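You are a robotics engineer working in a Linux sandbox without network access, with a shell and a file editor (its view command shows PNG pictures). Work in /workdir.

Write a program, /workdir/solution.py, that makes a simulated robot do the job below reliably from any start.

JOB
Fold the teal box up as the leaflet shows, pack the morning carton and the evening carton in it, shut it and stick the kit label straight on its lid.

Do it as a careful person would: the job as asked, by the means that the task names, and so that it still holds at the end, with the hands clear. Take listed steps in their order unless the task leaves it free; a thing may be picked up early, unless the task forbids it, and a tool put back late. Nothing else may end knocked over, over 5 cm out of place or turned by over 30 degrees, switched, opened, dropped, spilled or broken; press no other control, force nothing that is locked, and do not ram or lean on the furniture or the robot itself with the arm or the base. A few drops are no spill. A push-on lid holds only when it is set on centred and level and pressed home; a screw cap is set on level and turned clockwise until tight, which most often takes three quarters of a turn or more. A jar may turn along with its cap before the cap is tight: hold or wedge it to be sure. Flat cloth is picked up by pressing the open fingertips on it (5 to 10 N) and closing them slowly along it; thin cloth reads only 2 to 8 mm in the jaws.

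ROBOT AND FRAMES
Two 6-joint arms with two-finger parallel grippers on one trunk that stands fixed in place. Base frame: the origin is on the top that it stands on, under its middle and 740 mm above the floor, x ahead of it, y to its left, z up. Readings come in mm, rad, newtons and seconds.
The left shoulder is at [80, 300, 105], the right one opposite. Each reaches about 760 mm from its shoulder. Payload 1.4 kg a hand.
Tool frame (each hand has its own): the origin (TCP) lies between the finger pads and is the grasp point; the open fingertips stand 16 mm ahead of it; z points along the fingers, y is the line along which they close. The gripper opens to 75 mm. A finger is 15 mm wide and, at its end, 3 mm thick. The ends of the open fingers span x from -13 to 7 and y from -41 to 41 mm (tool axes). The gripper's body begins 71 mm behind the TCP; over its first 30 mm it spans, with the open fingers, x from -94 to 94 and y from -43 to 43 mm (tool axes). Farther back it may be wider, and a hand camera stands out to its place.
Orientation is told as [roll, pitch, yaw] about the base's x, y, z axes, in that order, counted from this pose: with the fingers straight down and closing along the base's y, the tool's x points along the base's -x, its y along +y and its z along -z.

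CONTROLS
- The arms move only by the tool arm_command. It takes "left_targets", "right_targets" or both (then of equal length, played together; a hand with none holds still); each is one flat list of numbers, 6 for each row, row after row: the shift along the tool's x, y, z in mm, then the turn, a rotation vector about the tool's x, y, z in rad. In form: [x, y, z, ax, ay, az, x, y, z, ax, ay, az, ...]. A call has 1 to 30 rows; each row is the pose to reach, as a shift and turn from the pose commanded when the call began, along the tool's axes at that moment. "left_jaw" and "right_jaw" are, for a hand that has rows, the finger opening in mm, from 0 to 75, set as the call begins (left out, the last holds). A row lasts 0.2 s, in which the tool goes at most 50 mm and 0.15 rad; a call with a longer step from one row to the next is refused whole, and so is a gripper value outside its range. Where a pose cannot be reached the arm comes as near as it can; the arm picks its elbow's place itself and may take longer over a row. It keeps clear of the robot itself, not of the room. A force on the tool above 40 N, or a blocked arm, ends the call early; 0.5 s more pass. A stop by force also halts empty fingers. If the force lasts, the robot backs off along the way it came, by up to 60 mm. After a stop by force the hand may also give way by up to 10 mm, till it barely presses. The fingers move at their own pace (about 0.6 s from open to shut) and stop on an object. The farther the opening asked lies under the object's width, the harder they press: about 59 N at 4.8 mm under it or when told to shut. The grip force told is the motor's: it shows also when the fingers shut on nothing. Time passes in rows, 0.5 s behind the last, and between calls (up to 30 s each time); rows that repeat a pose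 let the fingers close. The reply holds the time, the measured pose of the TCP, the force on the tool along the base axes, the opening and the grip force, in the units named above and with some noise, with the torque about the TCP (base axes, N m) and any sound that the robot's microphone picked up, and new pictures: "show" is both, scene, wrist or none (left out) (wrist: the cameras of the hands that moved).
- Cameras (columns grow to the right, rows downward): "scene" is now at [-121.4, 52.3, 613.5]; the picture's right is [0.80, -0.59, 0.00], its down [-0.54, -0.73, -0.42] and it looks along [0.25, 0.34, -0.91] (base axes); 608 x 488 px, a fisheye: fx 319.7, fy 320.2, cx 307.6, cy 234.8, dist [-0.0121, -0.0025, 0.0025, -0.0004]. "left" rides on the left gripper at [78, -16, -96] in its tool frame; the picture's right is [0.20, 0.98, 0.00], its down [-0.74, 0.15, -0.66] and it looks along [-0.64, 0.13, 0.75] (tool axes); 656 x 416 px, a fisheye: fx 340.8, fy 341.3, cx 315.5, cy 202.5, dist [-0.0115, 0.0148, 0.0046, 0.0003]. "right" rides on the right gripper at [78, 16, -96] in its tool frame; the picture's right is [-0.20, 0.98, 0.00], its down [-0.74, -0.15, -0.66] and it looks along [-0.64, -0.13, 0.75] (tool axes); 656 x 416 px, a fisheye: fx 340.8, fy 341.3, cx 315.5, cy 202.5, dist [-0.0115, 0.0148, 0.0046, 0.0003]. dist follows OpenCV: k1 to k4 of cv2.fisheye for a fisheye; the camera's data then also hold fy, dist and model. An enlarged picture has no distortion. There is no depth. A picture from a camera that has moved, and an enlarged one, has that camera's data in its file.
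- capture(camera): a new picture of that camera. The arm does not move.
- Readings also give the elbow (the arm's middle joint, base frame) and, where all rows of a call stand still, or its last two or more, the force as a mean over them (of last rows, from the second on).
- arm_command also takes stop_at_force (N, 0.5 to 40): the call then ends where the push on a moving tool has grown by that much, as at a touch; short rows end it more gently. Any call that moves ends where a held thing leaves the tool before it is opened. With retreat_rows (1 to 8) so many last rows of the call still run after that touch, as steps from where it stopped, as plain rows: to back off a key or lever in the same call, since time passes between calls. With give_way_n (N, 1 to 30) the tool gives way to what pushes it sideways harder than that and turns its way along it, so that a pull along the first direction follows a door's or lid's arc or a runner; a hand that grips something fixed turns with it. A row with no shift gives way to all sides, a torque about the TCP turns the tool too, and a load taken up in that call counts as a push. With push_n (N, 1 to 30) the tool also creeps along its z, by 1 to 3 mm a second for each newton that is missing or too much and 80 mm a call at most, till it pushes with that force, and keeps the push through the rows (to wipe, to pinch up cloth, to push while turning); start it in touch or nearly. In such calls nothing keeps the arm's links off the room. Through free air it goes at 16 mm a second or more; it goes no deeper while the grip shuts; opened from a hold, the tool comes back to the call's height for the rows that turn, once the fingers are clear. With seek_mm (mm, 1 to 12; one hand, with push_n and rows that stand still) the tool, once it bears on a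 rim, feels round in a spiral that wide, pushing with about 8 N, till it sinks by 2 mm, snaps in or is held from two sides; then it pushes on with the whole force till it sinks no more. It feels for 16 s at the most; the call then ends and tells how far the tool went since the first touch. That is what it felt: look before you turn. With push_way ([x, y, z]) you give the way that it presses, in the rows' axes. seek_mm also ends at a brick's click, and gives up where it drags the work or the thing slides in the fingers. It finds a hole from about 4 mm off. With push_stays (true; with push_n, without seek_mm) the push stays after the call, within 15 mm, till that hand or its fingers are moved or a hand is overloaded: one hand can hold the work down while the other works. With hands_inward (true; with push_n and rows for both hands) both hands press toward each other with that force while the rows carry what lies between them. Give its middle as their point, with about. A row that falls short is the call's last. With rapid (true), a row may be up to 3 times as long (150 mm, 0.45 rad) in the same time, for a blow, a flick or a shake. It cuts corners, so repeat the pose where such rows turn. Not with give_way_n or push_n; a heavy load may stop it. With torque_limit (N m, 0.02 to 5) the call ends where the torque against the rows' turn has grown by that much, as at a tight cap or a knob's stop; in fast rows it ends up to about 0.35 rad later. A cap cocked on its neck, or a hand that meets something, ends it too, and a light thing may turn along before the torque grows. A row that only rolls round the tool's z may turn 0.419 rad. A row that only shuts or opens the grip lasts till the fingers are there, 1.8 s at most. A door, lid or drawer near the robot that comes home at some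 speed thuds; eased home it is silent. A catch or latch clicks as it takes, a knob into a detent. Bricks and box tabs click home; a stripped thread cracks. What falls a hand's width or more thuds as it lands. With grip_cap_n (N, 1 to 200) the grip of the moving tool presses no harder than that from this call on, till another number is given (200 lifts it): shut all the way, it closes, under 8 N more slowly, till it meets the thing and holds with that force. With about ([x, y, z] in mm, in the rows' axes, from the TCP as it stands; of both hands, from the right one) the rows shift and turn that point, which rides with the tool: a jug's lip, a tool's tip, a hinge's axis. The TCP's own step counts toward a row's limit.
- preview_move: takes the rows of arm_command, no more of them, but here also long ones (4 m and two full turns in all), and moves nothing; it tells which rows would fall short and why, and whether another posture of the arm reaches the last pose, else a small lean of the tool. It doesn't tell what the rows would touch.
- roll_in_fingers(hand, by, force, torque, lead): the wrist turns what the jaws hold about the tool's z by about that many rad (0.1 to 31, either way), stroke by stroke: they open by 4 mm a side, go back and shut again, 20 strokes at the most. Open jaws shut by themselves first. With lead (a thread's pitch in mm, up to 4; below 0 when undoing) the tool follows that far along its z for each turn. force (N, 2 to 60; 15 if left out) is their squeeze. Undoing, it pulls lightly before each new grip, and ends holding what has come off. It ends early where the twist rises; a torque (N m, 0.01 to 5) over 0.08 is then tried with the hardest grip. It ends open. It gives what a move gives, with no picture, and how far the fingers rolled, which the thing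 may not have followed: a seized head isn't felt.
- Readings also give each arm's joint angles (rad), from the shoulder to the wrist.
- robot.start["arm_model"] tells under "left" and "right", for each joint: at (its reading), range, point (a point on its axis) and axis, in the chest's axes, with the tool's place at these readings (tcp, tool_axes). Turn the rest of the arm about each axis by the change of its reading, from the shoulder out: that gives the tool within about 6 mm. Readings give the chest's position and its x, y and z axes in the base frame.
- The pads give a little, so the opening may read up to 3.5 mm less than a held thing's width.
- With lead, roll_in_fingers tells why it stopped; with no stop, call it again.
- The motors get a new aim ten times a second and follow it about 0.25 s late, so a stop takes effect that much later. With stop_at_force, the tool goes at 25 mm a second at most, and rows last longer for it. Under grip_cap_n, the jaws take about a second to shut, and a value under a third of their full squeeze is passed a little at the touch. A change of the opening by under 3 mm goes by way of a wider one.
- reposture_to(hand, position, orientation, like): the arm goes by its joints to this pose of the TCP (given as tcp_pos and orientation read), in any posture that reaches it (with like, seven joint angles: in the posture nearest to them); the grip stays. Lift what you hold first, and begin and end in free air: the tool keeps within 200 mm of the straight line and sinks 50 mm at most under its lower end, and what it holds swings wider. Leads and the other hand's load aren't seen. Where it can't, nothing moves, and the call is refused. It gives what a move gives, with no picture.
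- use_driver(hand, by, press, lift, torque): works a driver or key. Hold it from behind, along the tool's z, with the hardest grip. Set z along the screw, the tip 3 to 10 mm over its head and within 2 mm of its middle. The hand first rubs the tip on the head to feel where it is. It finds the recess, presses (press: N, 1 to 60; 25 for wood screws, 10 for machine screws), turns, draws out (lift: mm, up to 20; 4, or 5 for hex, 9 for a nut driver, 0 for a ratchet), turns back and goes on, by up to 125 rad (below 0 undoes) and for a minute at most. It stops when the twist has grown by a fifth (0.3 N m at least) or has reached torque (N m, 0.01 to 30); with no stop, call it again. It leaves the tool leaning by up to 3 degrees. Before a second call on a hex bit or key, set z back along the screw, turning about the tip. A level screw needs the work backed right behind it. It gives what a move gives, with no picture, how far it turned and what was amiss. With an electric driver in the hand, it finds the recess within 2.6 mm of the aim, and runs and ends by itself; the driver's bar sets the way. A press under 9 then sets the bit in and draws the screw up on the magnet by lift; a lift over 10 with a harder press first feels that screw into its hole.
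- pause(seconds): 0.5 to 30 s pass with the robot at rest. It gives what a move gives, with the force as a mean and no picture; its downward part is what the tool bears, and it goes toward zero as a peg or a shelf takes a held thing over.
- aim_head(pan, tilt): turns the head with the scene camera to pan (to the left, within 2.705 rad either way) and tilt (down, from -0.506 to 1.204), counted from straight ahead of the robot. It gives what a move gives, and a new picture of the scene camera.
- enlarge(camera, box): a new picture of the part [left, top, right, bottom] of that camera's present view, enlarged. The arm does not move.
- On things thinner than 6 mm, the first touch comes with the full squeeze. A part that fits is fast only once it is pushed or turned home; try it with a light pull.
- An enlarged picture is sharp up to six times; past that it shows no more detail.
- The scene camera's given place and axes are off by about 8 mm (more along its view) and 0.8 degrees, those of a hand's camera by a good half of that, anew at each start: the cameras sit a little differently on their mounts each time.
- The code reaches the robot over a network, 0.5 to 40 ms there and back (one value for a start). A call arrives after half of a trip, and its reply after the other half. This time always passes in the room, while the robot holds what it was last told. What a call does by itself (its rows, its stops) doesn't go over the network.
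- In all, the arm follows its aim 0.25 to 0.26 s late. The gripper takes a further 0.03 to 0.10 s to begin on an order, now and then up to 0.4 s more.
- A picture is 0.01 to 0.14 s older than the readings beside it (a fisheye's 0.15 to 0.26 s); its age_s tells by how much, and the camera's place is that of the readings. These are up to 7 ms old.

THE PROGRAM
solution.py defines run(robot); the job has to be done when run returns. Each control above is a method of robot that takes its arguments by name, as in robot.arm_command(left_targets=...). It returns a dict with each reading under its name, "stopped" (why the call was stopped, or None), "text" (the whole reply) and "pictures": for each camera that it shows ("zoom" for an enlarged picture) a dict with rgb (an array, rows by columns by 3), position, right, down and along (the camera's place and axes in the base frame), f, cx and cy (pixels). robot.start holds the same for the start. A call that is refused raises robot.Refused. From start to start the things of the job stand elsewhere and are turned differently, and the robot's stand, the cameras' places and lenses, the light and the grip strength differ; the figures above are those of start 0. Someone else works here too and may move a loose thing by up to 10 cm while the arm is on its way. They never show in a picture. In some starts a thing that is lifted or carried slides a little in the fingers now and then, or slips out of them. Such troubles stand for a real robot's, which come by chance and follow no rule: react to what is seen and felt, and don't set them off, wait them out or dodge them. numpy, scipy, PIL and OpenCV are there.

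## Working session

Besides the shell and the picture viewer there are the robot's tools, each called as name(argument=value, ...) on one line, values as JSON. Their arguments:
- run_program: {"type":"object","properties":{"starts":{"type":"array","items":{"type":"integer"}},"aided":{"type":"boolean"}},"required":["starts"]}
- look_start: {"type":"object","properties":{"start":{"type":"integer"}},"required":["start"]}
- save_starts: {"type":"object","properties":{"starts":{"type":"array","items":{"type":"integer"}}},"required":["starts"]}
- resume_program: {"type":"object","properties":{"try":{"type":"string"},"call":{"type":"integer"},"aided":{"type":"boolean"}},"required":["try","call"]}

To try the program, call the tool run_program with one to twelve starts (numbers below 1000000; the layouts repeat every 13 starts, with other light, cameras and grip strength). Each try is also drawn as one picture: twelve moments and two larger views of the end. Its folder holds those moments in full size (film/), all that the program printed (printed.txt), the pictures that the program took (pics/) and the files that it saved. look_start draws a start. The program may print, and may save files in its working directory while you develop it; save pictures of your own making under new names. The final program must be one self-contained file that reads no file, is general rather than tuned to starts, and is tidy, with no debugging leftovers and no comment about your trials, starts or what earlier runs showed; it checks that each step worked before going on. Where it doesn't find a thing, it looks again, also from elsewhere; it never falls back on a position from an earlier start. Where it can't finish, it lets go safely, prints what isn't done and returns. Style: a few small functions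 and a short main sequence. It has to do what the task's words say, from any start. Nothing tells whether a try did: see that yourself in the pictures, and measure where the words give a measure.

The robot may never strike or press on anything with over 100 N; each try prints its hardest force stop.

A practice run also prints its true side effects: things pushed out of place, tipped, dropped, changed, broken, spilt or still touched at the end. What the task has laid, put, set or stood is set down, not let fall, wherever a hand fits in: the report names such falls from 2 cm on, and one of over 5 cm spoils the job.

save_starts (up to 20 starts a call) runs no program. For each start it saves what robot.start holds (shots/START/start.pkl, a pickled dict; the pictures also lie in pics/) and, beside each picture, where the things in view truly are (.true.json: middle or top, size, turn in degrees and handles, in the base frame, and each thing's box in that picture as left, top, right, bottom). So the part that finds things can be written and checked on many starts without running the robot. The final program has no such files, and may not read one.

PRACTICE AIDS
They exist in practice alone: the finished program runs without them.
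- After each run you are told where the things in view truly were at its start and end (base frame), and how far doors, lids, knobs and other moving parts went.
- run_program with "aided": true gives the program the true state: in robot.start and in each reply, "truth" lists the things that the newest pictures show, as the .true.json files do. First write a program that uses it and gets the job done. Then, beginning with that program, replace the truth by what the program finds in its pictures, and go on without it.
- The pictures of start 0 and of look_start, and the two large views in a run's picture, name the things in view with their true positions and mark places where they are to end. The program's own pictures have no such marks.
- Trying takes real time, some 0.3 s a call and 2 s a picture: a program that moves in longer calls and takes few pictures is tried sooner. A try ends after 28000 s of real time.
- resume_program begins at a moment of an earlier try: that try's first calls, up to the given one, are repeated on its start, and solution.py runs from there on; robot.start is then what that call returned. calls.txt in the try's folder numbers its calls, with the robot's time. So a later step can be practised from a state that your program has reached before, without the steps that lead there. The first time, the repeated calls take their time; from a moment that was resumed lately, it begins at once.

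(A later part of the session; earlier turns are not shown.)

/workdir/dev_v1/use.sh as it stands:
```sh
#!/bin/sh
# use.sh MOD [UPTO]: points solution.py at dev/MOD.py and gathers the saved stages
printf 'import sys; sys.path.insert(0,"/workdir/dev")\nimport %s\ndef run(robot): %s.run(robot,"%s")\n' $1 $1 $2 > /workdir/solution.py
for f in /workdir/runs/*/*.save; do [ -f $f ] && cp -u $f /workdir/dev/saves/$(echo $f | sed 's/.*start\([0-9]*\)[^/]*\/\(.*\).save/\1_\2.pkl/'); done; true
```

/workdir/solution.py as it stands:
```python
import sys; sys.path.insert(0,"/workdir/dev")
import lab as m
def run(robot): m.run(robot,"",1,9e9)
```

```bash
cd /workdir/dev && ls && cat use.sh && cat build.py && python3 build.py && wc -l final.py whole.py && cat lab.py
```

```text
__pycache__
ana.py
box.py
build.py
cal.py
cal_10.pkl
cal_23.pkl
calls.py
e_.py
ed.py
fake.py
final.py
find.py
fk.sh
fold.py
g2_.py
g3_.py
g4_.py
g5_.py
g6_.py
g_.py
geo.py
h_.py
i_.py
j_.py
k_.py
kin.py
l_.py
lab.py
label.py
lay.py
lid.py
lo.sh
m_.py
main.py
meet.py
mont.py
n_.py
o_.py
old
old2
old3
pack.py
path.py
plan.py
probes.pkl
q1.py
q2.py
q3.py
r_.py
rig.py
rig0.py
s_.py
saves
scan.py
see.py
show.py
side.py
sum.sh
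t_.py
tf.py
tl.py
tr.sh
use.sh
v1.py
v2.py
v3.py
v4.py
whole.py
why.py
#!/bin/sh
# use.sh UPTO MOST_TROUBLES REAL_LIMIT: builds, points solution.py at the lab and gathers the saved stages
cd /workdir/dev; python3 build.py
printf 'import sys; sys.path.insert(0,"/workdir/dev")\nimport %s as m\ndef run(robot): m.run(robot,"%s",%s,%s)\n' ${MOD:-lab} "$1" ${2:-2} ${3:-9e9} > /workdir/solution.py
for f in /workdir/runs/0[6-9]*/*.save /workdir/runs/[1-9]*/*.save; do [ -f $f ] && cp -u $f /workdir/dev/saves/$(echo $f | sed 's/.*start\([0-9]*\)[^/]*\/\(.*\).save/\1_\2.pkl/'); done; true
"""build.py: joins the modules into dev/whole.py (with dev lines) and dev/final.py (without)"""
import re
MODS='kin box see cal rig find plan lay fold side pack lid label main'.split()
def build(dev):
    tops,parts=[],[]
    for m in MODS:
        L=[]
        for l in open(f'/workdir/dev/{m}.py').read().split('\n'):
            if re.match(r'from \w+ import \*',l) or (l.endswith('# dev') and not dev): continue
            if re.match(r'(import|from) ',l): tops.append(l.replace('  # top',''))
            else: L.append(l)
        parts.append('\n'.join(L).strip('\n'))
    key=lambda l:(l.startswith('from'),l)
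    std=sorted((l for l in set(tops) if not re.search('cv2|numpy|scipy',l)),key=key);ext=sorted(set(tops)-set(std),key=key)
    head='"""Folds the teal box up, packs the two cartons in it, shuts it and sticks the kit label on its lid."""\n'
    s=head+'\n'.join(std)+'\n\n'+'\n'.join(ext)+'\n\n'+'\n\n\n'.join(parts)+'\n'
    return re.sub(r'\n\n\n+(?=    )','\n\n',s)
open('/workdir/dev/whole.py','w').write(build(True));open('/workdir/dev/final.py','w').write(build(False))
  2297 final.py
  2357 whole.py
  4654 total
"""development helpers"""
import pickle, os, re, glob, time, json, numpy as np
import whole
from whole import *
from rig0 import Rec
np.set_printoptions(precision=1,suppress=True,linewidth=200)
LONG={'front wall':'front','back wall':'back','tuck flap':'tuck','outer wall':'outer','wall top':'top','inner wall':'inner','lid wing':'wing'}
def pname(n):
    n=n.replace('teal box ','')
    for a,b in LONG.items(): n=n.replace(a,b)
    return n
def short(n): return n if n in ('lid','tuck') else n[0].upper() if ' ' not in n else n[0]+''.join(w[0] for w in n.split()[1:]).upper()
def angles(r): return {pname(t['name']):t['now'] for t in r.get('truth',[]) if 'now' in t and t['name'].startswith('teal')}
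def thing(r,name='teal box'): return ([t for t in r.get('truth',[]) if t['name']==name]+[None])[0]
def tplace(t): return place(*t['centre'][:2],np.radians(t['yaw']))
def fl(F): return ' '.join(f'{short(k)}{v:.0f}' for k,v in sorted(F.items()) if abs(v)>1.5 and not(abs(v-89.5)<2.2 and k[-3:] in('ear','ter','ner','top')))
def tline(r):
    b=thing(r)
    return (f"box{[int(v) for v in b['centre']]}{b['yaw']:.0f}/{b['tilt']} ".replace(', ',',') if b else '')+fl(angles(r))
def fmt(v): return '('+' '.join(f'{x:.1f}' for x in v)+')'
NO=lambda:int(re.search(r'start(\d+)',os.getcwd()).group(1))
def truths(no):
    T={t['name']:t for t in json.load(open(f'/workdir/shots/{no%13}/pics/000_scene.true.json'))['things']}
    lab=tplace(T['kit label']) if 'kit label' in T else place(185,-477,-np.pi/2)
    return tplace(T['teal box']),{'label':lab@shift(z=75),**{n:tplace(T[n+' carton'])@shift(z=17) for n in ('morning','evening')}}
class Stop(Exception): pass
class Lab(Rig):
    fake=False;upto='';troubles=0;most=2;limit=9e9
    def __init__(s,robot):
        super().__init__(robot if s.fake else Rec(robot)); s.out=open('out.txt','w');s.stage=0;s.true={};s.gauge=SAME;s.t0=time.time();Lab.one=s
        if s.fake: robot.rig=s
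        if robot.start['clock']>0.5:
            d=pickle.load(open(min(glob.glob(f'/workdir/dev/saves/{NO()}_*.pkl'),key=lambda f:abs(float(f.split('_')[-1][:-4])-robot.start['clock'])),'rb'));s.robot.n=d.pop('n')
            for h,a in d.pop('arms').items(): a['load']=a['load'] or [];s.arms[h].__dict__.update(a);s.arms[h].hear(robot.start)
            s.__dict__.update(d);s.mover=None;s.skipping=True;s.troubles=0
    def skip(s,stage,args):
        name=stage.__name__+''.join('_'+a for a in args if isinstance(a,str))
        if getattr(s,'skipping',0) and name!=s.stage: return True
        s.skipping=False;s.stage=name;s.save(name)
        if s.upto and name.startswith(s.upto): raise Stop
    def failed(s):
        import traceback,sys;e=sys.exc_info()[1];print('TROUBLE',str(e)[:230],[t.name for t in traceback.extract_tb(e.__traceback__)[2:] if t.name not in('perform','fold','check','play','take_up')],file=s.out,flush=True);s.note('then',*s.arms.values());s.troubles+=1
        if s.fake: print('TROUBLE',e)
        if s.troubles>s.most:
            if not s.fake: s.robot.capture(camera='scene');look_at(s,s.card())
            raise Stop
    def note(rig,tag,*arms,point=TIP,box=False):
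        o=''
        if rig.fake: rig.robot.report(tag)
        for a in arms:
            I=inverse(rig.box);w=a.where(point)
            o+=f'{a.hand[0]}:{fmt(w)} e{fmt(w-a.where(point,a.goal))} F{fmt(a.mirror*(I[:3,:3]@a.felt))} w{a.width:.1f} '
        if box:
            B,F,q,P=rig.fitted;T=rig.robot.angles;o+=f'q{q:.2f} B{fmt(place_of(B)*[1,1,57.3])} '
            if rig.robot.box: o+=f'err{fmt(place_of(inverse(rig.gauge@tplace(rig.robot.box))@B)*[1,1,57.3])} '
            o+=' '.join(f'{short(k)}{F[k]:.0f}'+(f'/{T[k]:.0f}' if k in T else '') for k in P)
        print(f'[{rig.robot.n}]',tag,o,tline(rig.state) if arms else '',*rig.robot.__dict__.pop('heard',[]),file=rig.out,flush=True)
    def save(s,name):
        if s.fake or s.robot.n in (0,getattr(s,'saved',0)) and name==getattr(s,'savedname',name): return
        if s.gauge is SAME and s.robot.box and s.borders is not None: s.gauge=s.box@inverse(tplace(s.robot.box));print('gauge',fmt(place_of(s.gauge)*[1,1,57.3]),file=s.out)
        s.call('pause',seconds=.5);s.saved,s.savedname=s.robot.n,name
        d={k:v for k,v in s.__dict__.items() if k not in ('robot','state','arms','out','t0')};d['n']=s.robot.n
        d['scene']=View(s.scene.lens,s.scene_error)
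        d['arms']={h:{k:v for k,v in a.__dict__.items() if k!='rig'} for h,a in s.arms.items()}
        pickle.dump(d,open(f'{s.state["clock"]:.1f}.save','wb'));print(f'=== call {s.robot.n} t={s.state["clock"]:.0f} real={time.time()-s.t0:.0f} {name}',file=s.out,flush=True)
        if time.time()-s.t0>s.limit: raise Stop
def run(robot,upto='',most=2,limit=9e9):
    whole.Rig=Lab;Lab.upto,Lab.most,Lab.limit=upto,most,limit
    try: whole.run(robot);print('END',file=Lab.one.out,flush=True)
    except Stop: pass
    except Exception:
        import traceback;traceback.print_exc(file=Lab.one.out);Lab.one.out.flush()
        if Lab.fake: raise
def zoom(arm,point,half=45):
    v=View(pickle.load(open(f'/workdir/shots/{NO()%13}/start.pkl','rb'))['pictures'][arm.hand]);u=v.pixels(arm.mirror[[1,0,2]]*point,mount(arm.hand)@from_row(arm.errors[16:]))
    arm.rig.robot.enlarge(camera=arm.hand,box=np.r_[u-half,u+half].astype(int).tolist())
def trial(f):
    def run(robot,*a):
        rig=Lab(robot)
        try: f(rig)
        except Exception:
            import traceback;traceback.print_exc(file=rig.out);rig.out.flush()
    return run
```

```bash
cd /workdir/dev && cat main.py && cat tr.sh sum.sh lo.sh
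```

```text
from label import *

# ---- The job ----

# A picture that shows something unforeseen may also leave the reckoning without an answer.
MISHAPS = (Trouble, ValueError, IndexError, cv2.error)


def list_holds(rig):
    """The ways to hold the box, as arm and grip, each with a function that tells how good places of the box are for it."""
    fronts = [on_front_end] * any(rig.folds.get(ear, 0) < 74 for hand in SIDE for ear in ears(hand)) + [on_front]
    return {(arm, grip): judge(rig, hand, lambda stand_in: take_hold(stand_in, grip)) for hand, arm in rig.arms.items()
            for grip in fronts + [on_side] * int(rig.folds.get(hand + " outer", 0) > 80)}


def stopover(rig, goal, first, last):
    """A place on the box's way to a goal, such that the way there has the first merit and the way on the last."""
    def worth(places):
        return sum(np.min([merit(blend(end, places, share)) for share in (0.25, 0.5, 0.75, 1)], 0).clip(max=10)
                   for end, merit in ((rig.box, first), (goal, last)))

    halfway = blend(rig.box, goal, 0.5)
    return halfway if worth(halfway) > 15 else best_place(rig, worth, halfway)[1]


def slide(arm, grip, merit, goal):
    """Takes hold of the box and slides it to a goal, or back if it is stopped on the way."""
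    take_hold(arm, grip)
    start, halfway, held = arm.rig.box, stopover(arm.rig, goal, merit, merit), inverse(arm.rig.box) @ arm.goal
    try:
        arm.move(*shift(z=2) @ [start, halfway, goal] @ held, (goal @ held, -8 * Z), step=12)
    except Trouble:
        arm.move(start @ held, step=12)
        raise
    finally:
        arm.rig.box = place(*place_of(arm.goal @ inverse(held)))
    arm.rig.note(f"slid {place_of(goal) * [1, 1, 57.3]}", arm)  # dev
    locate(arm.rig)


def move_box(rig, holds, goal, worker):
    """Slides the box to a goal, by preference not with the working hand; if need be the grip is changed on the way."""
    def liking(first, last):
        midway = max(holds[hold](blend(rig.box, goal, 0.5)) for hold in (first, last))
        room = min(holds[first](rig.box), midway + 12, holds[last](goal), 6)
        return room + 3 * (first == last) + (first[0].grip is first[1]) + (last[0].hand != worker) + (last[1] is on_side) / 2

    first, last = max(itertools.product(holds, holds), key=lambda pair: liking(*pair))
    if first != last:
        slide(*first, holds[first], stopover(rig, goal, holds[first], holds[last]))
    slide(*last, holds[last], goal)


def is_closing(rig):
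    """Whether the lid hangs over the walls, so that they can no longer be gripped."""
    return rig.folds.get("lid", 0) > 12 and rig.folds.get("tuck", 0) > 0


def make_room(rig, merits):
    """The hand with the best merit, if need be after the box has been slid to a better place."""
    score, hand = best((merit(rig.box), hand) for hand, merit in merits.items())
    rig.note(f">> {getattr(__import__('sys')._getframe(1).f_locals.get('step'), '__name__', 'pack')} {hand} {score:.0f}")  # dev
    if score < 8 and rig.folds.get("front", 0) > 30 and not is_closing(rig):
        holds = list_holds(rig)
        better, goal, other = best((*best_place(rig, all_of(merit, any_of(*holds.values())), rig.box), hand) for hand, merit in merits.items())
        rig.note(f"better {other} {better:.0f} {place_of(goal) * [1, 1, 57.3]}")  # dev
        if better > score + 3:
            move_box(rig, holds, goal, other)
            return other
    return hand


def perform(rig, step, hands, panels, *demands):
    """Takes a step with the hand that has most room for it, and measures the panels that it is to fold."""
    hand = make_room(rig, {hand: all_of(judge(rig, hand, step), *demands) for hand in hands})
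    rig.mishaps.append(((step, hand), rig.box))
    step(rig.arms[hand])
    rig.mishaps.pop()
    for arm in (rig.arms[hand], rig.arms[hand].other):
        if not arm.grip:
            arm.park()
    locate(rig, panels)
    rig.save(rig.stage)  # dev


def fold(rig, panel, least, step):
    """Folds a panel unless it stands at an angle already, and once more if it springs back too far."""
    for slack in (0, 4):
        if rig.folds.get(panel, 0) < least - slack:
            perform(rig, step, [hand for hand in SIDE if hand in panel] or SIDE, [panel])
    rig.check(rig.folds[panel] > least - 12, f"the {panel} panel springs back")


def get_bearings(rig):
    survey(rig)
    calibrate(rig)
    survey(rig)
    locate(rig)


def fold_walls(rig):
    """Before a standing leaflet there is no room to tip the box until its lid is raised all the way."""
    if not rig.folds.get("back"):
        lay_out(rig, [lift_lid, bend_back] + ([] if rig.walls else [bend_front, grip_front]))
        rig.save(rig.stage)  # dev
    fold(rig, "back", 8, lift_lid)
    fold(rig, "back", 35, bend_back)
    if rig.folds.get("front", 0) < 30 and not rig.folds.get("base"):
        if rig.walls and rig.folds["back"] < 60:
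            lay_out(rig, [raise_back])
            fold(rig, "back", 60, raise_back)
        lay_out(rig, [bend_front, grip_front])
    fold(rig, "front", 35, bend_front)
    fold(rig, "back", 68, raise_back)


def first_hand(rig):
    """The hand on whose side the box had better be closed first."""
    def worst(hand, other):
        return min(best_place(rig, judge(rig, *task), rig.box)[0]
                   for task in ((hand, raise_side), (hand, close_first_side), (other, close_second_side)))

    return max(itertools.permutations(SIDE), key=lambda hands: worst(*hands))


def ears(hand):
    return [hand + " front ear", hand + " back ear"]


def fold_ears(rig, hand):
    for ear, step in zip(ears(hand), (fold_front_ear, fold_back_ear)):
        fold(rig, ear, 78, step)


def fold_side(rig, hand, close):
    """The far ears serve to prop the walls, so they are folded first, and anew if they have been splayed."""
    for side in (rig.arms[hand].other.hand, hand):
        if rig.folds.get(side + " outer", 0) < 30:
            fold_ears(rig, side)
    if rig.folds.get(hand + " outer", 0) < 30:
        fold(rig, hand + " outer", 36, raise_side)
    if not rig.arms[hand].clicked or rig.folds[hand + " outer"] < 75:
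        perform(rig, close, [hand], [hand + " outer"])
    rig.check(rig.folds[hand + " outer"] > 75, f"the {hand} side springs open")
    rig.folds.update(dict.fromkeys(side_panels(hand) + ears(hand), 90))


def pack_carton(rig, name, height):
    rig.park()
    if name not in rig.things:
        if is_packed(rig, name, height):
            return
        rig.things.update(search(rig, [name]))
    make_room(rig, {hand: suits_carton(arm, rig.things[name], height) for hand, arm in rig.arms.items()})
    rig.park()
    pack(rig, name, height)
    rig.park()
    rig.check(is_packed(rig, name, height), f"the {name} carton is not in the box")


def shut_box(rig):
    """A lid that has come open again is taken up where it stands."""
    if not is_closing(rig):
        for hand in SIDE:
            fold(rig, hand + " wing", 86, fold_wing)
        if rig.folds.get("tuck", 0) < 40:
            perform(rig, fold_tuck, SIDE, ["lid"])
    elif is_shut(rig):
        return
    perform(rig, shut_lid, SIDE, [], suits_label(rig))
    rig.check(is_shut(rig), "the lid springs open")


def place_label(rig):
    arm, spot, camera = take_label(rig)
    locate(rig)
    lay_label(arm, spot, camera)
    return arm.other


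def stick_label(rig, arm):
    """Presses the label on, and tells by how many degrees it lies askew."""
    arm.other.park()
    press_label(arm)
    rig.park()
    locate(rig)
    yaw = place_of(inverse(rig.box) @ find_label(rig, rig.box @ LABEL_PLACE, 176)[1])[2]
    return abs(np.degrees(np.arctan(np.tan(yaw))))


def let_go(rig):
    """Gets both hands clear, whatever has just stopped them; a hand whose way back is barred looks for another."""
    for tried in range(6):
        try:
            for arm in rig.arms.values():
                arm.load = []
            return rig.park()
        except Trouble:
            rig.note(f"while letting go: {__import__('sys').exc_info()[1]}")  # dev
            if tried:
                arm = rig.arms[rig.mover]
                arm.trail = [(inverse(rig.box) @ shift(20 * tried, 0, 70) @ arm.goal, arm.jaw)] * (tried < 3)


def persist(rig, stage, *arguments, panels=(), tries=4):
    """Does a stage of the job; after a mishap it lets go, looks at the box and at these panels and takes the stage up again."""
    if rig.skip(stage, arguments): return  # dev
    for tried in range(tries):
        try:
            if tried and rig.borders is not None:
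                locate(rig, panels)
            return stage(rig, *arguments)
        except MISHAPS:
            rig.failed()  # dev
            let_go(rig)
            if tried == tries - 1:
                raise


def fold_up(rig):
    persist(rig, get_bearings)
    persist(rig, fold_walls, panels=["base", "back", "front"], tries=8)
    first, second = first_hand(rig)
    first, second = rig.__dict__.setdefault("order", (first, second))  # dev
    for hand, close in ((first, close_first_side), (second, close_second_side)):
        persist(rig, fold_side, hand, close, panels=side_panels(hand), tries=8)


def run(robot):
    rig, undone = Rig(robot), ["folding the box up", "packing the cartons", "shutting the box", "sticking the label on"]
    try:
        fold_up(rig)
        del undone[0]
        persist(rig, pack_carton, "morning", CARD)
        persist(rig, pack_carton, "evening", CARD + TOPS["morning"])
        del undone[0]
        persist(rig, shut_box, panels=["lid", "left wing", "right wing"], tries=6)
        del undone[0]
        rig.check(persist(rig, stick_label, persist(rig, place_label)) < 6, "the label sticks askew")
    except MISHAPS as mishap:
        print(f"Stopped: {mishap}. Not done: {', '.join(undone)}.")
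#!/bin/sh
for d in /workdir/runs/$1_start*; do echo "-- ${d##*start}"; awk '/^TROUBLE/{t=$0; getline; print $1, substr(t,9)}' $d/out.txt | sed -e 's/stopped in row//' -e 's/the force on the tool passed its limit/F/' -e 's/(the readings.*measured one//' -e 's/; the commanded pose is now the measured one//' -e "s/'//g" | cut -c1-130 | head -${2:-9}; done
#!/bin/sh
# sum.sh RUN: one line per step
for d in /workdir/runs/$1_*; do echo "-- $(basename $d)"; awk '/>>/{printf "%s %s%s ",$3,substr($4,1,1),$5} /better/{printf "->%s%s ",substr($3,1,1),$4} / pushed /{printf "p "} /located/{l=$0; sub(/.*\) /,"",l); sub(/ +$/,"",l)} /^===/{if(l!="")printf "%s ",l; l=""; printf "@%s; ",$3} /TROUBLE|^G |Error|END|poor|tight|letting/{printf "\n%s\n",substr($0,1,170)} END{print ""}' $d/out.txt | grep -v '^$'; done
#!/bin/sh
# lo.sh RUNDIR: short view of the lid and label steps
cut -c1-200 /workdir/runs/$1/out.txt | sed -E 's/[lr][WIT][0-9]+ //g; s/ F[89][0-9]//g; s/\.0\b//g; s/,2\]/]/; s/\/0 / /; s/ w[0-9.]+ +/ /; s/^(\[[0-9]+\]) lid \[/\1[/; s/ l:\([^)]*\)//; s/ +/ /g' | tail -n +${2:-1}
```

```bash
cd /workdir/dev && sh use.sh "" 8 3500 && cat ../solution.py && cp -r /workdir/dev /workdir/dev_v3
```

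```text
import sys; sys.path.insert(0,"/workdir/dev")
import lab as m
def run(robot): m.run(robot,"",8,3500)
```

run_program(starts=[63,64,65,66,67,68,69,70,71,73,74,75], aided=true)

```text
start 63: the program ran to its end; ended at 659 s after 274 calls; force stops 0; side effects: none; picture: runs/084_start63/film.png
truly, at the start (base frame, mm): teal box middle [128.0, -96.0, 2.0], turned -88.0 degrees; morning carton middle [9.0, 159.0, 9.0], turned -96.0 degrees; teal box inside top [132.0, -96.0, 3.0], turned -88.0 degrees; evening carton middle [277.0, 137.0, 9.0], turned 154.0 degrees; kit label middle [185.0, -477.0, 75.0], turned -90.0 degrees; box leaflet middle [454.0, -314.0, 133.0], turned -103.0 degrees; teal box right lid wing middle [292.0, -188.0, 2.0], turned to 0.0 degrees (shut 90.0, open 0.0); teal box right back ear middle [212.0, -200.0, 2.0], turned to 0.0 degrees (shut 90.0, open 0.0); teal box right inner wall middle [135.0, -279.0, 2.0], turned to -0.0 degrees (shut 90.0, open 0.0); label feeder middle [225.0, -477.0, 38.0], turned -90.0 degrees; teal box right wall top middle [134.0, -247.0, 2.0], turned to -0.0 degrees (shut 90.0, open 0.0); teal box right outer wall middle [133.0, -214.0, 2.0], turned to -0.0 degrees (shut 90.0, open 0.0); teal box lid middle [288.0, -89.0, 2.0], turned to -0.0 degrees (shut 90.0, open 0.0); teal box tuck flap middle [364.0, -86.0, 2.0], turned to -0.0 degrees (shut 90.0, open 0.0); teal box back wall middle [209.0, -93.0, 2.0], turned to -0.0 degrees (shut 90.0, open 0.0); teal box right front ear middle [53.0, -207.0, 2.0], turned to -0.0 degrees (shut 90.0, open 0.0)
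truly, at the end (base frame, mm): teal box middle [126.0, -12.0, 2.0], turned -100.0 degrees; morning carton middle [9.0, 159.0, 9.0], turned -96.0 degrees; teal box inside top [130.0, -13.0, 3.0], turned -100.0 degrees; evening carton middle [277.0, 137.0, 9.0], turned 154.0 degrees; kit label middle [185.0, -477.0, 75.0], turned -90.0 degrees; box leaflet middle [454.0, -314.0, 133.0], turned -103.0 degrees; label feeder middle [225.0, -477.0, 38.0], turned -90.0 degrees; teal box right lid wing middle [268.0, -136.0, 2.0], turned to 0.7 degrees (shut 90.0, open 0.0); teal box left inner wall middle [157.0, 168.0, 2.0], turned to -0.0 degrees (shut 90.0, open 0.0); teal box right back ear middle [187.0, -131.0, 2.0], turned to 0.3 degrees (shut 90.0, open 0.0); teal box right inner wall middle [96.0, -192.0, 2.0], turned to 0.0 degrees (shut 90.0, open 0.0); teal box left wall top middle [152.0, 137.0, 2.0], turned to -0.1 degrees (shut 90.0, open 0.0); teal box right wall top middle [101.0, -161.0, 2.0], turned to -0.0 degrees (shut 90.0, open 0.0); teal box left back ear middle [223.0, 80.0, 2.0], turned to 0.1 degrees (shut 90.0, open 0.0); teal box left lid wing middle [301.0, 58.0, 2.0], turned to 1.0 degrees (shut 90.0, open 0.0); teal box tuck flap middle [359.0, -52.0, 2.0], turned to 1.0 degrees (shut 90.0, open 0.0)
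truly, parts that move: teal box right lid wing turns from 90 (shut) to 0 (open) degrees: 0 at the start, -0.2 to 1.2 on the way, 0.7 at the end; teal box right back ear turns from 90 (shut) to 0 (open) degrees: 0 at the start, 0 to 0.3 on the way, 0.3 at the end; teal box right inner wall turns from 90 (shut) to 0 (open) degrees: -0 at the start, -0 to -0 on the way, 0 at the end; teal box right wall top turns from 90 (shut) to 0 (open) degrees: -0 at the start, -0 to -0 on the way, -0 at the end; teal box right outer wall turns from 90 (shut) to 0 (open) degrees: -0 at the start, -0 to -0 on the way, 0 at the end; teal box lid turns from 90 (shut) to 0 (open) degrees: -0 at the start, -1.5 to -0 on the way, -0.8 at the end; teal box tuck flap turns from 90 (shut) to 0 (open) degrees: -0 at the start, -0 to 1 on the way, 1 at the end; teal box back wall turns from 90 (shut) to 0 (open) degrees: -0 at the start, -0 to 1 on the way, 0.5 at the end
Stopped: the finger slips off the card's edge. Not done: folding the box up, packing the cartons, shutting the box, sticking the label on.

start 64: the program ran to its end; ended at 1334 s after 524 calls; force stops 0; side effects: none; picture: runs/084_start64/film.png
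truly, at the start (base frame, mm): teal box middle [167.0, 159.0, 2.0], turned 84.0 degrees; morning carton middle [244.0, -248.0, 9.0], turned 177.0 degrees; teal box inside top [163.0, 159.0, 3.0], turned 84.0 degrees; evening carton middle [140.0, -160.0, 9.0], turned -37.0 degrees; kit label middle [170.0, 506.0, 75.0], turned 116.0 degrees; teal box right front ear middle [257.0, 258.0, 2.0], turned to -0.0 degrees (shut 90.0, open 0.0); teal box front wall middle [247.0, 151.0, 2.0], turned to 0.0 degrees (shut 90.0, open 0.0); teal box right wall top middle [182.0, 309.0, 2.0], turned to -0.0 degrees (shut 90.0, open 0.0); teal box right inner wall middle [185.0, 341.0, 2.0], turned to -0.0 degrees (shut 90.0, open 0.0); teal box right outer wall middle [179.0, 276.0, 2.0], turned to -0.0 degrees (shut 90.0, open 0.0); teal box left front ear middle [236.0, 44.0, 2.0], turned to -0.0 degrees (shut 90.0, open 0.0); teal box right back ear middle [99.0, 274.0, 2.0], turned to 0.0 degrees (shut 90.0, open 0.0); label feeder middle [134.0, 488.0, 38.0], turned 116.0 degrees; teal box back wall middle [86.0, 167.0, 2.0], turned to -0.0 degrees (shut 90.0, open 0.0); teal box left outer wall middle [155.0, 42.0, 2.0], turned to -0.0 degrees (shut 90.0, open 0.0); teal box left inner wall middle [149.0, -23.0, 2.0], turned to -0.0 degrees (shut 90.0, open 0.0)
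truly, at the end (base frame, mm): teal box middle [216.0, -273.0, 2.0], turned -64.0 degrees; morning carton middle [219.0, -266.0, 12.0], turned -63.0 degrees; teal box inside top [220.0, -271.0, 3.0], turned -64.0 degrees; evening carton middle [220.0, -263.0, 29.0], turned -65.0 degrees; teal box right lid wing middle [280.0, -326.0, 111.0], turned to 95.3 degrees (shut 90.0, open 0.0); teal box tuck flap middle [265.0, -249.0, 186.0], turned to 8.4 degrees (shut 90.0, open 0.0); teal box right wall top middle [254.0, -350.0, 61.0], turned to 88.0 degrees (shut 90.0, open 0.0); teal box lid middle [266.0, -249.0, 110.0], turned to -0.6 degrees (shut 90.0, open 0.0); teal box right back ear middle [281.0, -336.0, 30.0], turned to 89.4 degrees (shut 90.0, open 0.0); teal box right outer wall middle [256.0, -353.0, 31.0], turned to 89.5 degrees (shut 90.0, open 0.0); teal box right inner wall middle [252.0, -346.0, 32.0], turned to 91.3 degrees (shut 90.0, open 0.0); teal box right front ear middle [225.0, -364.0, 32.0], turned to 89.4 degrees (shut 90.0, open 0.0); teal box back wall middle [263.0, -250.0, 31.0], turned to 88.5 degrees (shut 90.0, open 0.0); teal box left lid wing middle [214.0, -191.0, 111.0], turned to 96.5 degrees (shut 90.0, open 0.0); teal box front wall middle [167.0, -297.0, 31.0], turned to 83.4 degrees (shut 90.0, open 0.0); label feeder middle [134.0, 488.0, 38.0], turned 116.0 degrees
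truly, parts that move: teal box right front ear turns from 90 (shut) to 0 (open) degrees: -0 at the start, -0 to 149.9 on the way, 89.4 at the end; teal box front wall turns from 90 (shut) to 0 (open) degrees: 0 at the start, -0.1 to 100.6 on the way, 83.4 at the end; teal box right wall top turns from 90 (shut) to 0 (open) degrees: -0 at the start, -0.2 to 99.3 on the way, 88 at the end; teal box right inner wall turns from 90 (shut) to 0 (open) degrees: -0 at the start, -0.1 to 93.4 on the way, 91.3 at the end; teal box right outer wall turns from 90 (shut) to 0 (open) degrees: -0 at the start, -0 to 90.4 on the way, 89.5 at the end; teal box left front ear turns from 90 (shut) to 0 (open) degrees: -0 at the start, -0 to 150.7 on the way, 89.4 at the end; teal box right back ear turns from 90 (shut) to 0 (open) degrees: 0 at the start, -7.7 to 151.8 on the way, 89.4 at the end; teal box back wall turns from 90 (shut) to 0 (open) degrees: -0 at the start, -0.1 to 93.1 on the way, 88.5 at the end
Stopped: a pose was out of reach. Not done: shutting the box, sticking the label on.

start 65: the program ran to its end; ended at 1410 s after 600 calls; force stops 0; side effects: none; picture: runs/084_start65/film.png
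truly, at the start (base frame, mm): teal box middle [231.0, 252.0, 2.0], turned 76.0 degrees; morning carton middle [290.0, -126.0, 9.0], turned 3.0 degrees; teal box inside top [227.0, 253.0, 3.0], turned 76.0 degrees; evening carton middle [86.0, -130.0, 9.0], turned -33.0 degrees; kit label middle [52.0, 531.0, 75.0], turned 52.0 degrees; teal box right front ear middle [335.0, 337.0, 2.0], turned to -0.0 degrees (shut 90.0, open 0.0); teal box front wall middle [310.0, 233.0, 2.0], turned to 0.0 degrees (shut 90.0, open 0.0); teal box right outer wall middle [260.0, 367.0, 2.0], turned to -0.0 degrees (shut 90.0, open 0.0); teal box right wall top middle [268.0, 399.0, 2.0], turned to -0.0 degrees (shut 90.0, open 0.0); teal box right inner wall middle [276.0, 430.0, 2.0], turned to -0.0 degrees (shut 90.0, open 0.0); teal box left front ear middle [282.0, 129.0, 2.0], turned to -0.0 degrees (shut 90.0, open 0.0); teal box right back ear middle [180.0, 376.0, 2.0], turned to 0.0 degrees (shut 90.0, open 0.0); teal box back wall middle [153.0, 272.0, 2.0], turned to -0.0 degrees (shut 90.0, open 0.0); teal box left outer wall middle [203.0, 138.0, 2.0], turned to -0.0 degrees (shut 90.0, open 0.0); teal box left wall top middle [194.0, 106.0, 2.0], turned to -0.0 degrees (shut 90.0, open 0.0); teal box left back ear middle [128.0, 168.0, 2.0], turned to 0.0 degrees (shut 90.0, open 0.0)
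truly, at the end (base frame, mm): teal box middle [283.0, 86.0, 2.0], turned -124.0 degrees; kit label middle [275.0, 67.0, 60.0], turned -126.0 degrees; teal box left wall top middle [330.0, 157.0, 61.0], turned to 89.8 degrees (shut 90.0, open 0.0); teal box left front ear middle [303.0, 175.0, 32.0], turned to 89.4 degrees (shut 90.0, open 0.0); teal box left outer wall middle [332.0, 160.0, 31.0], turned to 89.5 degrees (shut 90.0, open 0.0); teal box left inner wall middle [328.0, 154.0, 32.0], turned to 89.5 degrees (shut 90.0, open 0.0); teal box left lid wing middle [331.0, 145.0, 37.0], turned to 95.9 degrees (shut 90.0, open 0.0); teal box left back ear middle [356.0, 140.0, 31.0], turned to 89.4 degrees (shut 90.0, open 0.0); teal box front wall middle [237.0, 117.0, 31.0], turned to 83.5 degrees (shut 90.0, open 0.0); teal box tuck flap middle [245.0, 112.0, 30.0], turned to 81.0 degrees (shut 90.0, open 0.0); teal box lid middle [289.0, 83.0, 58.0], turned to 97.6 degrees (shut 90.0, open 0.0); red tray middle [150.0, -640.0, 18.0], turned 90.0 degrees; teal box back wall middle [328.0, 56.0, 31.0], turned to 85.0 degrees (shut 90.0, open 0.0); label feeder middle [21.0, 555.0, 38.0], turned 52.0 degrees; teal box right wall top middle [236.0, 15.0, 61.0], turned to 89.5 degrees (shut 90.0, open 0.0); teal box right front ear middle [209.0, 33.0, 32.0], turned to 89.4 degrees (shut 90.0, open 0.0)
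truly, parts that move: teal box right front ear turns from 90 (shut) to 0 (open) degrees: -0 at the start, -0 to 149.4 on the way, 89.4 at the end; teal box front wall turns from 90 (shut) to 0 (open) degrees: 0 at the start, -0.1 to 99.3 on the way, 83.5 at the end; teal box right outer wall turns from 90 (shut) to 0 (open) degrees: -0 at the start, -0.8 to 90.4 on the way, 89.5 at the end; teal box right wall top turns from 90 (shut) to 0 (open) degrees: -0 at the start, -3 to 99.5 on the way, 89.5 at the end; teal box right inner wall turns from 90 (shut) to 0 (open) degrees: -0 at the start, -3.2 to 108.7 on the way, 89.8 at the end; teal box left front ear turns from 90 (shut) to 0 (open) degrees: -0 at the start, -0 to 153.5 on the way, 89.4 at the end; teal box right back ear turns from 90 (shut) to 0 (open) degrees: 0 at the start, -1.6 to 150.6 on the way, 89.4 at the end; teal box back wall turns from 90 (shut) to 0 (open) degrees: -0 at the start, -0.2 to 92.2 on the way, 85 at the end

start 66: the program ran to its end; ended at 1510 s after 630 calls; force stops 0; side effects: none; picture: runs/084_start66/film.png
truly, at the start (base frame, mm): teal box middle [199.0, -129.0, 2.0], turned 125.0 degrees; morning carton middle [187.0, -470.0, 9.0], turned 18.0 degrees; teal box inside top [196.0, -131.0, 3.0], turned 125.0 degrees; evening carton middle [65.0, -475.0, 9.0], turned 57.0 degrees; kit label middle [228.0, 170.0, 75.0], turned 94.0 degrees; teal box left inner wall middle [304.0, -279.0, 2.0], turned to -0.0 degrees (shut 90.0, open 0.0); teal box left wall top middle [285.0, -253.0, 2.0], turned to -0.0 degrees (shut 90.0, open 0.0); teal box left front ear middle [326.0, -171.0, 2.0], turned to -0.0 degrees (shut 90.0, open 0.0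); teal box left outer wall middle [267.0, -226.0, 2.0], turned to -0.0 degrees (shut 90.0, open 0.0); teal box left back ear middle [195.0, -262.0, 2.0], turned to 0.0 degrees (shut 90.0, open 0.0); label feeder middle [188.0, 167.0, 38.0], turned 94.0 degrees; teal box front wall middle [266.0, -83.0, 2.0], turned to 0.0 degrees (shut 90.0, open 0.0); teal box left lid wing middle [124.0, -301.0, 2.0], turned to 0.0 degrees (shut 90.0, open 0.0); teal box back wall middle [133.0, -175.0, 2.0], turned to -0.0 degrees (shut 90.0, open 0.0); teal box lid middle [68.0, -220.0, 2.0], turned to -0.0 degrees (shut 90.0, open 0.0); teal box right front ear middle [203.0, 5.0, 2.0], turned to -0.0 degrees (shut 90.0, open 0.0)
truly, at the end (base frame, mm): teal box middle [257.0, -132.0, 2.0], turned -100.0 degrees; kit label middle [250.0, -153.0, 60.0], turned 80.0 degrees; teal box right wall top middle [242.0, -216.0, 61.0], turned to 88.3 degrees (shut 90.0, open 0.0); teal box right outer wall middle [242.0, -219.0, 31.0], turned to 89.5 degrees (shut 90.0, open 0.0); teal box right lid wing middle [245.0, -206.0, 37.0], turned to 94.7 degrees (shut 90.0, open 0.0); teal box right inner wall middle [243.0, -212.0, 32.0], turned to 91.0 degrees (shut 90.0, open 0.0); teal box right front ear middle [210.0, -210.0, 32.0], turned to 89.4 degrees (shut 90.0, open 0.0); teal box lid middle [257.0, -132.0, 58.0], turned to 91.4 degrees (shut 90.0, open 0.0); teal box back wall middle [307.0, -141.0, 31.0], turned to 91.3 degrees (shut 90.0, open 0.0); label feeder middle [188.0, 167.0, 38.0], turned 94.0 degrees; teal box tuck flap middle [209.0, -123.0, 30.0], turned to 88.0 degrees (shut 90.0, open 0.0); teal box front wall middle [203.0, -122.0, 31.0], turned to 83.4 degrees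 (shut 90.0, open 0.0); teal box left wall top middle [272.0, -48.0, 61.0], turned to 89.4 degrees (shut 90.0, open 0.0); teal box left lid wing middle [271.0, -59.0, 37.0], turned to 98.2 degrees (shut 90.0, open 0.0); teal box left inner wall middle [271.0, -52.0, 32.0], turned to 89.9 degrees (shut 90.0, open 0.0); teal box left outer wall middle [273.0, -45.0, 31.0], turned to 89.5 degrees (shut 90.0, open 0.0)
truly, parts that move: teal box left inner wall turns from 90 (shut) to 0 (open) degrees: -0 at the start, -1.4 to 108.4 on the way, 89.9 at the end; teal box left wall top turns from 90 (shut) to 0 (open) degrees: -0 at the start, -1.4 to 99.4 on the way, 89.4 at the end; teal box left front ear turns from 90 (shut) to 0 (open) degrees: -0 at the start, -0 to 151.3 on the way, 89.4 at the end; teal box left outer wall turns from 90 (shut) to 0 (open) degrees: -0 at the start, -1.5 to 90.4 on the way, 89.5 at the end; teal box left back ear turns from 90 (shut) to 0 (open) degrees: 0 at the start, -1.4 to 148.3 on the way, 89.5 at the end; teal box front wall turns from 90 (shut) to 0 (open) degrees: 0 at the start, -0.1 to 100.6 on the way, 83.4 at the end; teal box left lid wing turns from 90 (shut) to 0 (open) degrees: 0 at the start, 0 to 169.5 on the way, 98.2 at the end; teal box back wall turns from 90 (shut) to 0 (open) degrees: -0 at the start, -0.2 to 91.3 on the way, 91.3 at the end

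start 67: the program ran to its end; ended at 1525 s after 633 calls; force stops 0; side effects: none; picture: runs/084_start67/film.png
truly, at the start (base frame, mm): teal box middle [240.0, -308.0, 2.0], turned 83.0 degrees; morning carton middle [29.0, -480.0, 9.0], turned -102.0 degrees; teal box inside top [236.0, -308.0, 3.0], turned 83.0 degrees; evening carton middle [181.0, -645.0, 9.0], turned 31.0 degrees; kit label middle [186.0, 142.0, 75.0], turned 117.0 degrees; teal box front wall middle [321.0, -318.0, 2.0], turned to -0.0 degrees (shut 90.0, open 0.0); teal box right front ear middle [332.0, -211.0, 2.0], turned to -0.0 degrees (shut 90.0, open 0.0); teal box left front ear middle [307.0, -424.0, 2.0], turned to -0.0 degrees (shut 90.0, open 0.0); teal box right outer wall middle [255.0, -191.0, 2.0], turned to -0.0 degrees (shut 90.0, open 0.0); teal box right wall top middle [259.0, -158.0, 2.0], turned to -0.0 degrees (shut 90.0, open 0.0); teal box right inner wall middle [262.0, -127.0, 2.0], turned to -0.0 degrees (shut 90.0, open 0.0); teal box left outer wall middle [226.0, -425.0, 2.0], turned to -0.0 degrees (shut 90.0, open 0.0); teal box back wall middle [160.0, -298.0, 2.0], turned to -0.0 degrees (shut 90.0, open 0.0); teal box left wall top middle [222.0, -458.0, 2.0], turned to -0.0 degrees (shut 90.0, open 0.0); teal box right back ear middle [174.0, -192.0, 2.0], turned to 0.0 degrees (shut 90.0, open 0.0); teal box left inner wall middle [218.0, -490.0, 2.0], turned to -0.0 degrees (shut 90.0, open 0.0)
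truly, at the end (base frame, mm): teal box middle [249.0, -78.0, 2.0], turned -89.0 degrees; kit label middle [255.0, -98.0, 60.0], turned 90.0 degrees; teal box right wall top middle [250.0, -164.0, 61.0], turned to 85.8 degrees (shut 90.0, open 0.0); teal box right back ear middle [282.0, -163.0, 32.0], turned to 89.4 degrees (shut 90.0, open 0.0); teal box right outer wall middle [250.0, -167.0, 31.0], turned to 89.5 degrees (shut 90.0, open 0.0); teal box right inner wall middle [250.0, -160.0, 32.0], turned to 93.5 degrees (shut 90.0, open 0.0); teal box right lid wing middle [258.0, -153.0, 37.0], turned to 97.5 degrees (shut 90.0, open 0.0); teal box right front ear middle [218.0, -164.0, 32.0], turned to 89.4 degrees (shut 90.0, open 0.0); teal box lid middle [257.0, -78.0, 58.0], turned to 98.5 degrees (shut 90.0, open 0.0); teal box back wall middle [304.0, -78.0, 31.0], turned to 84.2 degrees (shut 90.0, open 0.0); label feeder middle [150.0, 123.0, 38.0], turned 117.0 degrees; teal box tuck flap middle [204.0, -79.0, 30.0], turned to 80.0 degrees (shut 90.0, open 0.0); teal box front wall middle [194.0, -79.0, 31.0], turned to 83.0 degrees (shut 90.0, open 0.0); teal box left wall top middle [248.0, 7.0, 61.0], turned to 87.1 degrees (shut 90.0, open 0.0); teal box left outer wall middle [248.0, 10.0, 31.0], turned to 89.5 degrees (shut 90.0, open 0.0); teal box left front ear middle [215.0, 6.0, 32.0], turned to 89.4 degrees (shut 90.0, open 0.0)
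truly, parts that move: teal box front wall turns from 90 (shut) to 0 (open) degrees: -0 at the start, -0 to 99.1 on the way, 83 at the end; teal box right front ear turns from 90 (shut) to 0 (open) degrees: -0 at the start, -0 to 152.5 on the way, 89.4 at the end; teal box left front ear turns from 90 (shut) to 0 (open) degrees: -0 at the start, -0 to 144.3 on the way, 89.4 at the end; teal box right outer wall turns from 90 (shut) to 0 (open) degrees: -0 at the start, -1.9 to 90.4 on the way, 89.5 at the end; teal box right wall top turns from 90 (shut) to 0 (open) degrees: -0 at the start, -1.7 to 91 on the way, 85.8 at the end; teal box right inner wall turns from 90 (shut) to 0 (open) degrees: -0 at the start, -1.6 to 109.3 on the way, 93.5 at the end; teal box left outer wall turns from 90 (shut) to 0 (open) degrees: -0 at the start, -0 to 90.4 on the way, 89.5 at the end; teal box back wall turns from 90 (shut) to 0 (open) degrees: -0 at the start, -0.2 to 93.6 on the way, 84.2 at the end

start 68: the program ran to its end; ended at 1465 s after 631 calls; force stops 0; side effects: none; picture: runs/084_start68/film.png
truly, at the start (base frame, mm): teal box middle [187.0, 137.0, 2.0], turned 58.0 degrees; morning carton middle [224.0, -156.0, 9.0], turned -128.0 degrees; teal box inside top [184.0, 139.0, 3.0], turned 58.0 degrees; evening carton middle [43.0, -148.0, 9.0], turned 5.0 degrees; kit label middle [146.0, 476.0, 75.0], turned 88.0 degrees; teal box right inner wall middle [284.0, 292.0, 2.0], turned to -0.0 degrees (shut 90.0, open 0.0); teal box right wall top middle [267.0, 265.0, 2.0], turned to -0.0 degrees (shut 90.0, open 0.0); teal box right front ear middle [312.0, 186.0, 2.0], turned to -0.0 degrees (shut 90.0, open 0.0); teal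 box right outer wall middle [250.0, 237.0, 2.0], turned to -0.0 degrees (shut 90.0, open 0.0); teal box right back ear middle [177.0, 270.0, 2.0], turned to 0.0 degrees (shut 90.0, open 0.0); teal box front wall middle [255.0, 94.0, 2.0], turned to 0.0 degrees (shut 90.0, open 0.0); teal box right lid wing middle [103.0, 306.0, 2.0], turned to 0.0 degrees (shut 90.0, open 0.0); teal box back wall middle [118.0, 180.0, 2.0], turned to -0.0 degrees (shut 90.0, open 0.0); label feeder middle [106.0, 478.0, 38.0], turned 88.0 degrees; teal box left front ear middle [197.0, 4.0, 2.0], turned to -0.0 degrees (shut 90.0, open 0.0); teal box lid middle [51.0, 222.0, 2.0], turned to -0.0 degrees (shut 90.0, open 0.0)
truly, at the end (base frame, mm): kit label middle [253.0, 122.0, 60.0], turned -81.0 degrees; teal box left wall top middle [234.0, 224.0, 60.0], turned to 93.4 degrees (shut 90.0, open 0.0); teal box left outer wall middle [233.0, 227.0, 31.0], turned to 89.5 degrees (shut 90.0, open 0.0); teal box left lid wing middle [237.0, 214.0, 37.0], turned to 96.5 degrees (shut 90.0, open 0.0); teal box left inner wall middle [235.0, 220.0, 31.0], turned to 85.9 degrees (shut 90.0, open 0.0); teal box back wall middle [304.0, 154.0, 31.0], turned to 91.3 degrees (shut 90.0, open 0.0); teal box lid middle [255.0, 141.0, 58.0], turned to 91.4 degrees (shut 90.0, open 0.0); label feeder middle [106.0, 477.0, 38.0], turned 88.0 degrees; teal box tuck flap middle [207.0, 130.0, 30.0], turned to 88.0 degrees (shut 90.0, open 0.0); teal box front wall middle [202.0, 128.0, 31.0], turned to 84.4 degrees (shut 90.0, open 0.0); teal box right wall top middle [275.0, 59.0, 60.0], turned to 92.0 degrees (shut 90.0, open 0.0); teal box right inner wall middle [274.0, 62.0, 32.0], turned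 to 87.3 degrees (shut 90.0, open 0.0)
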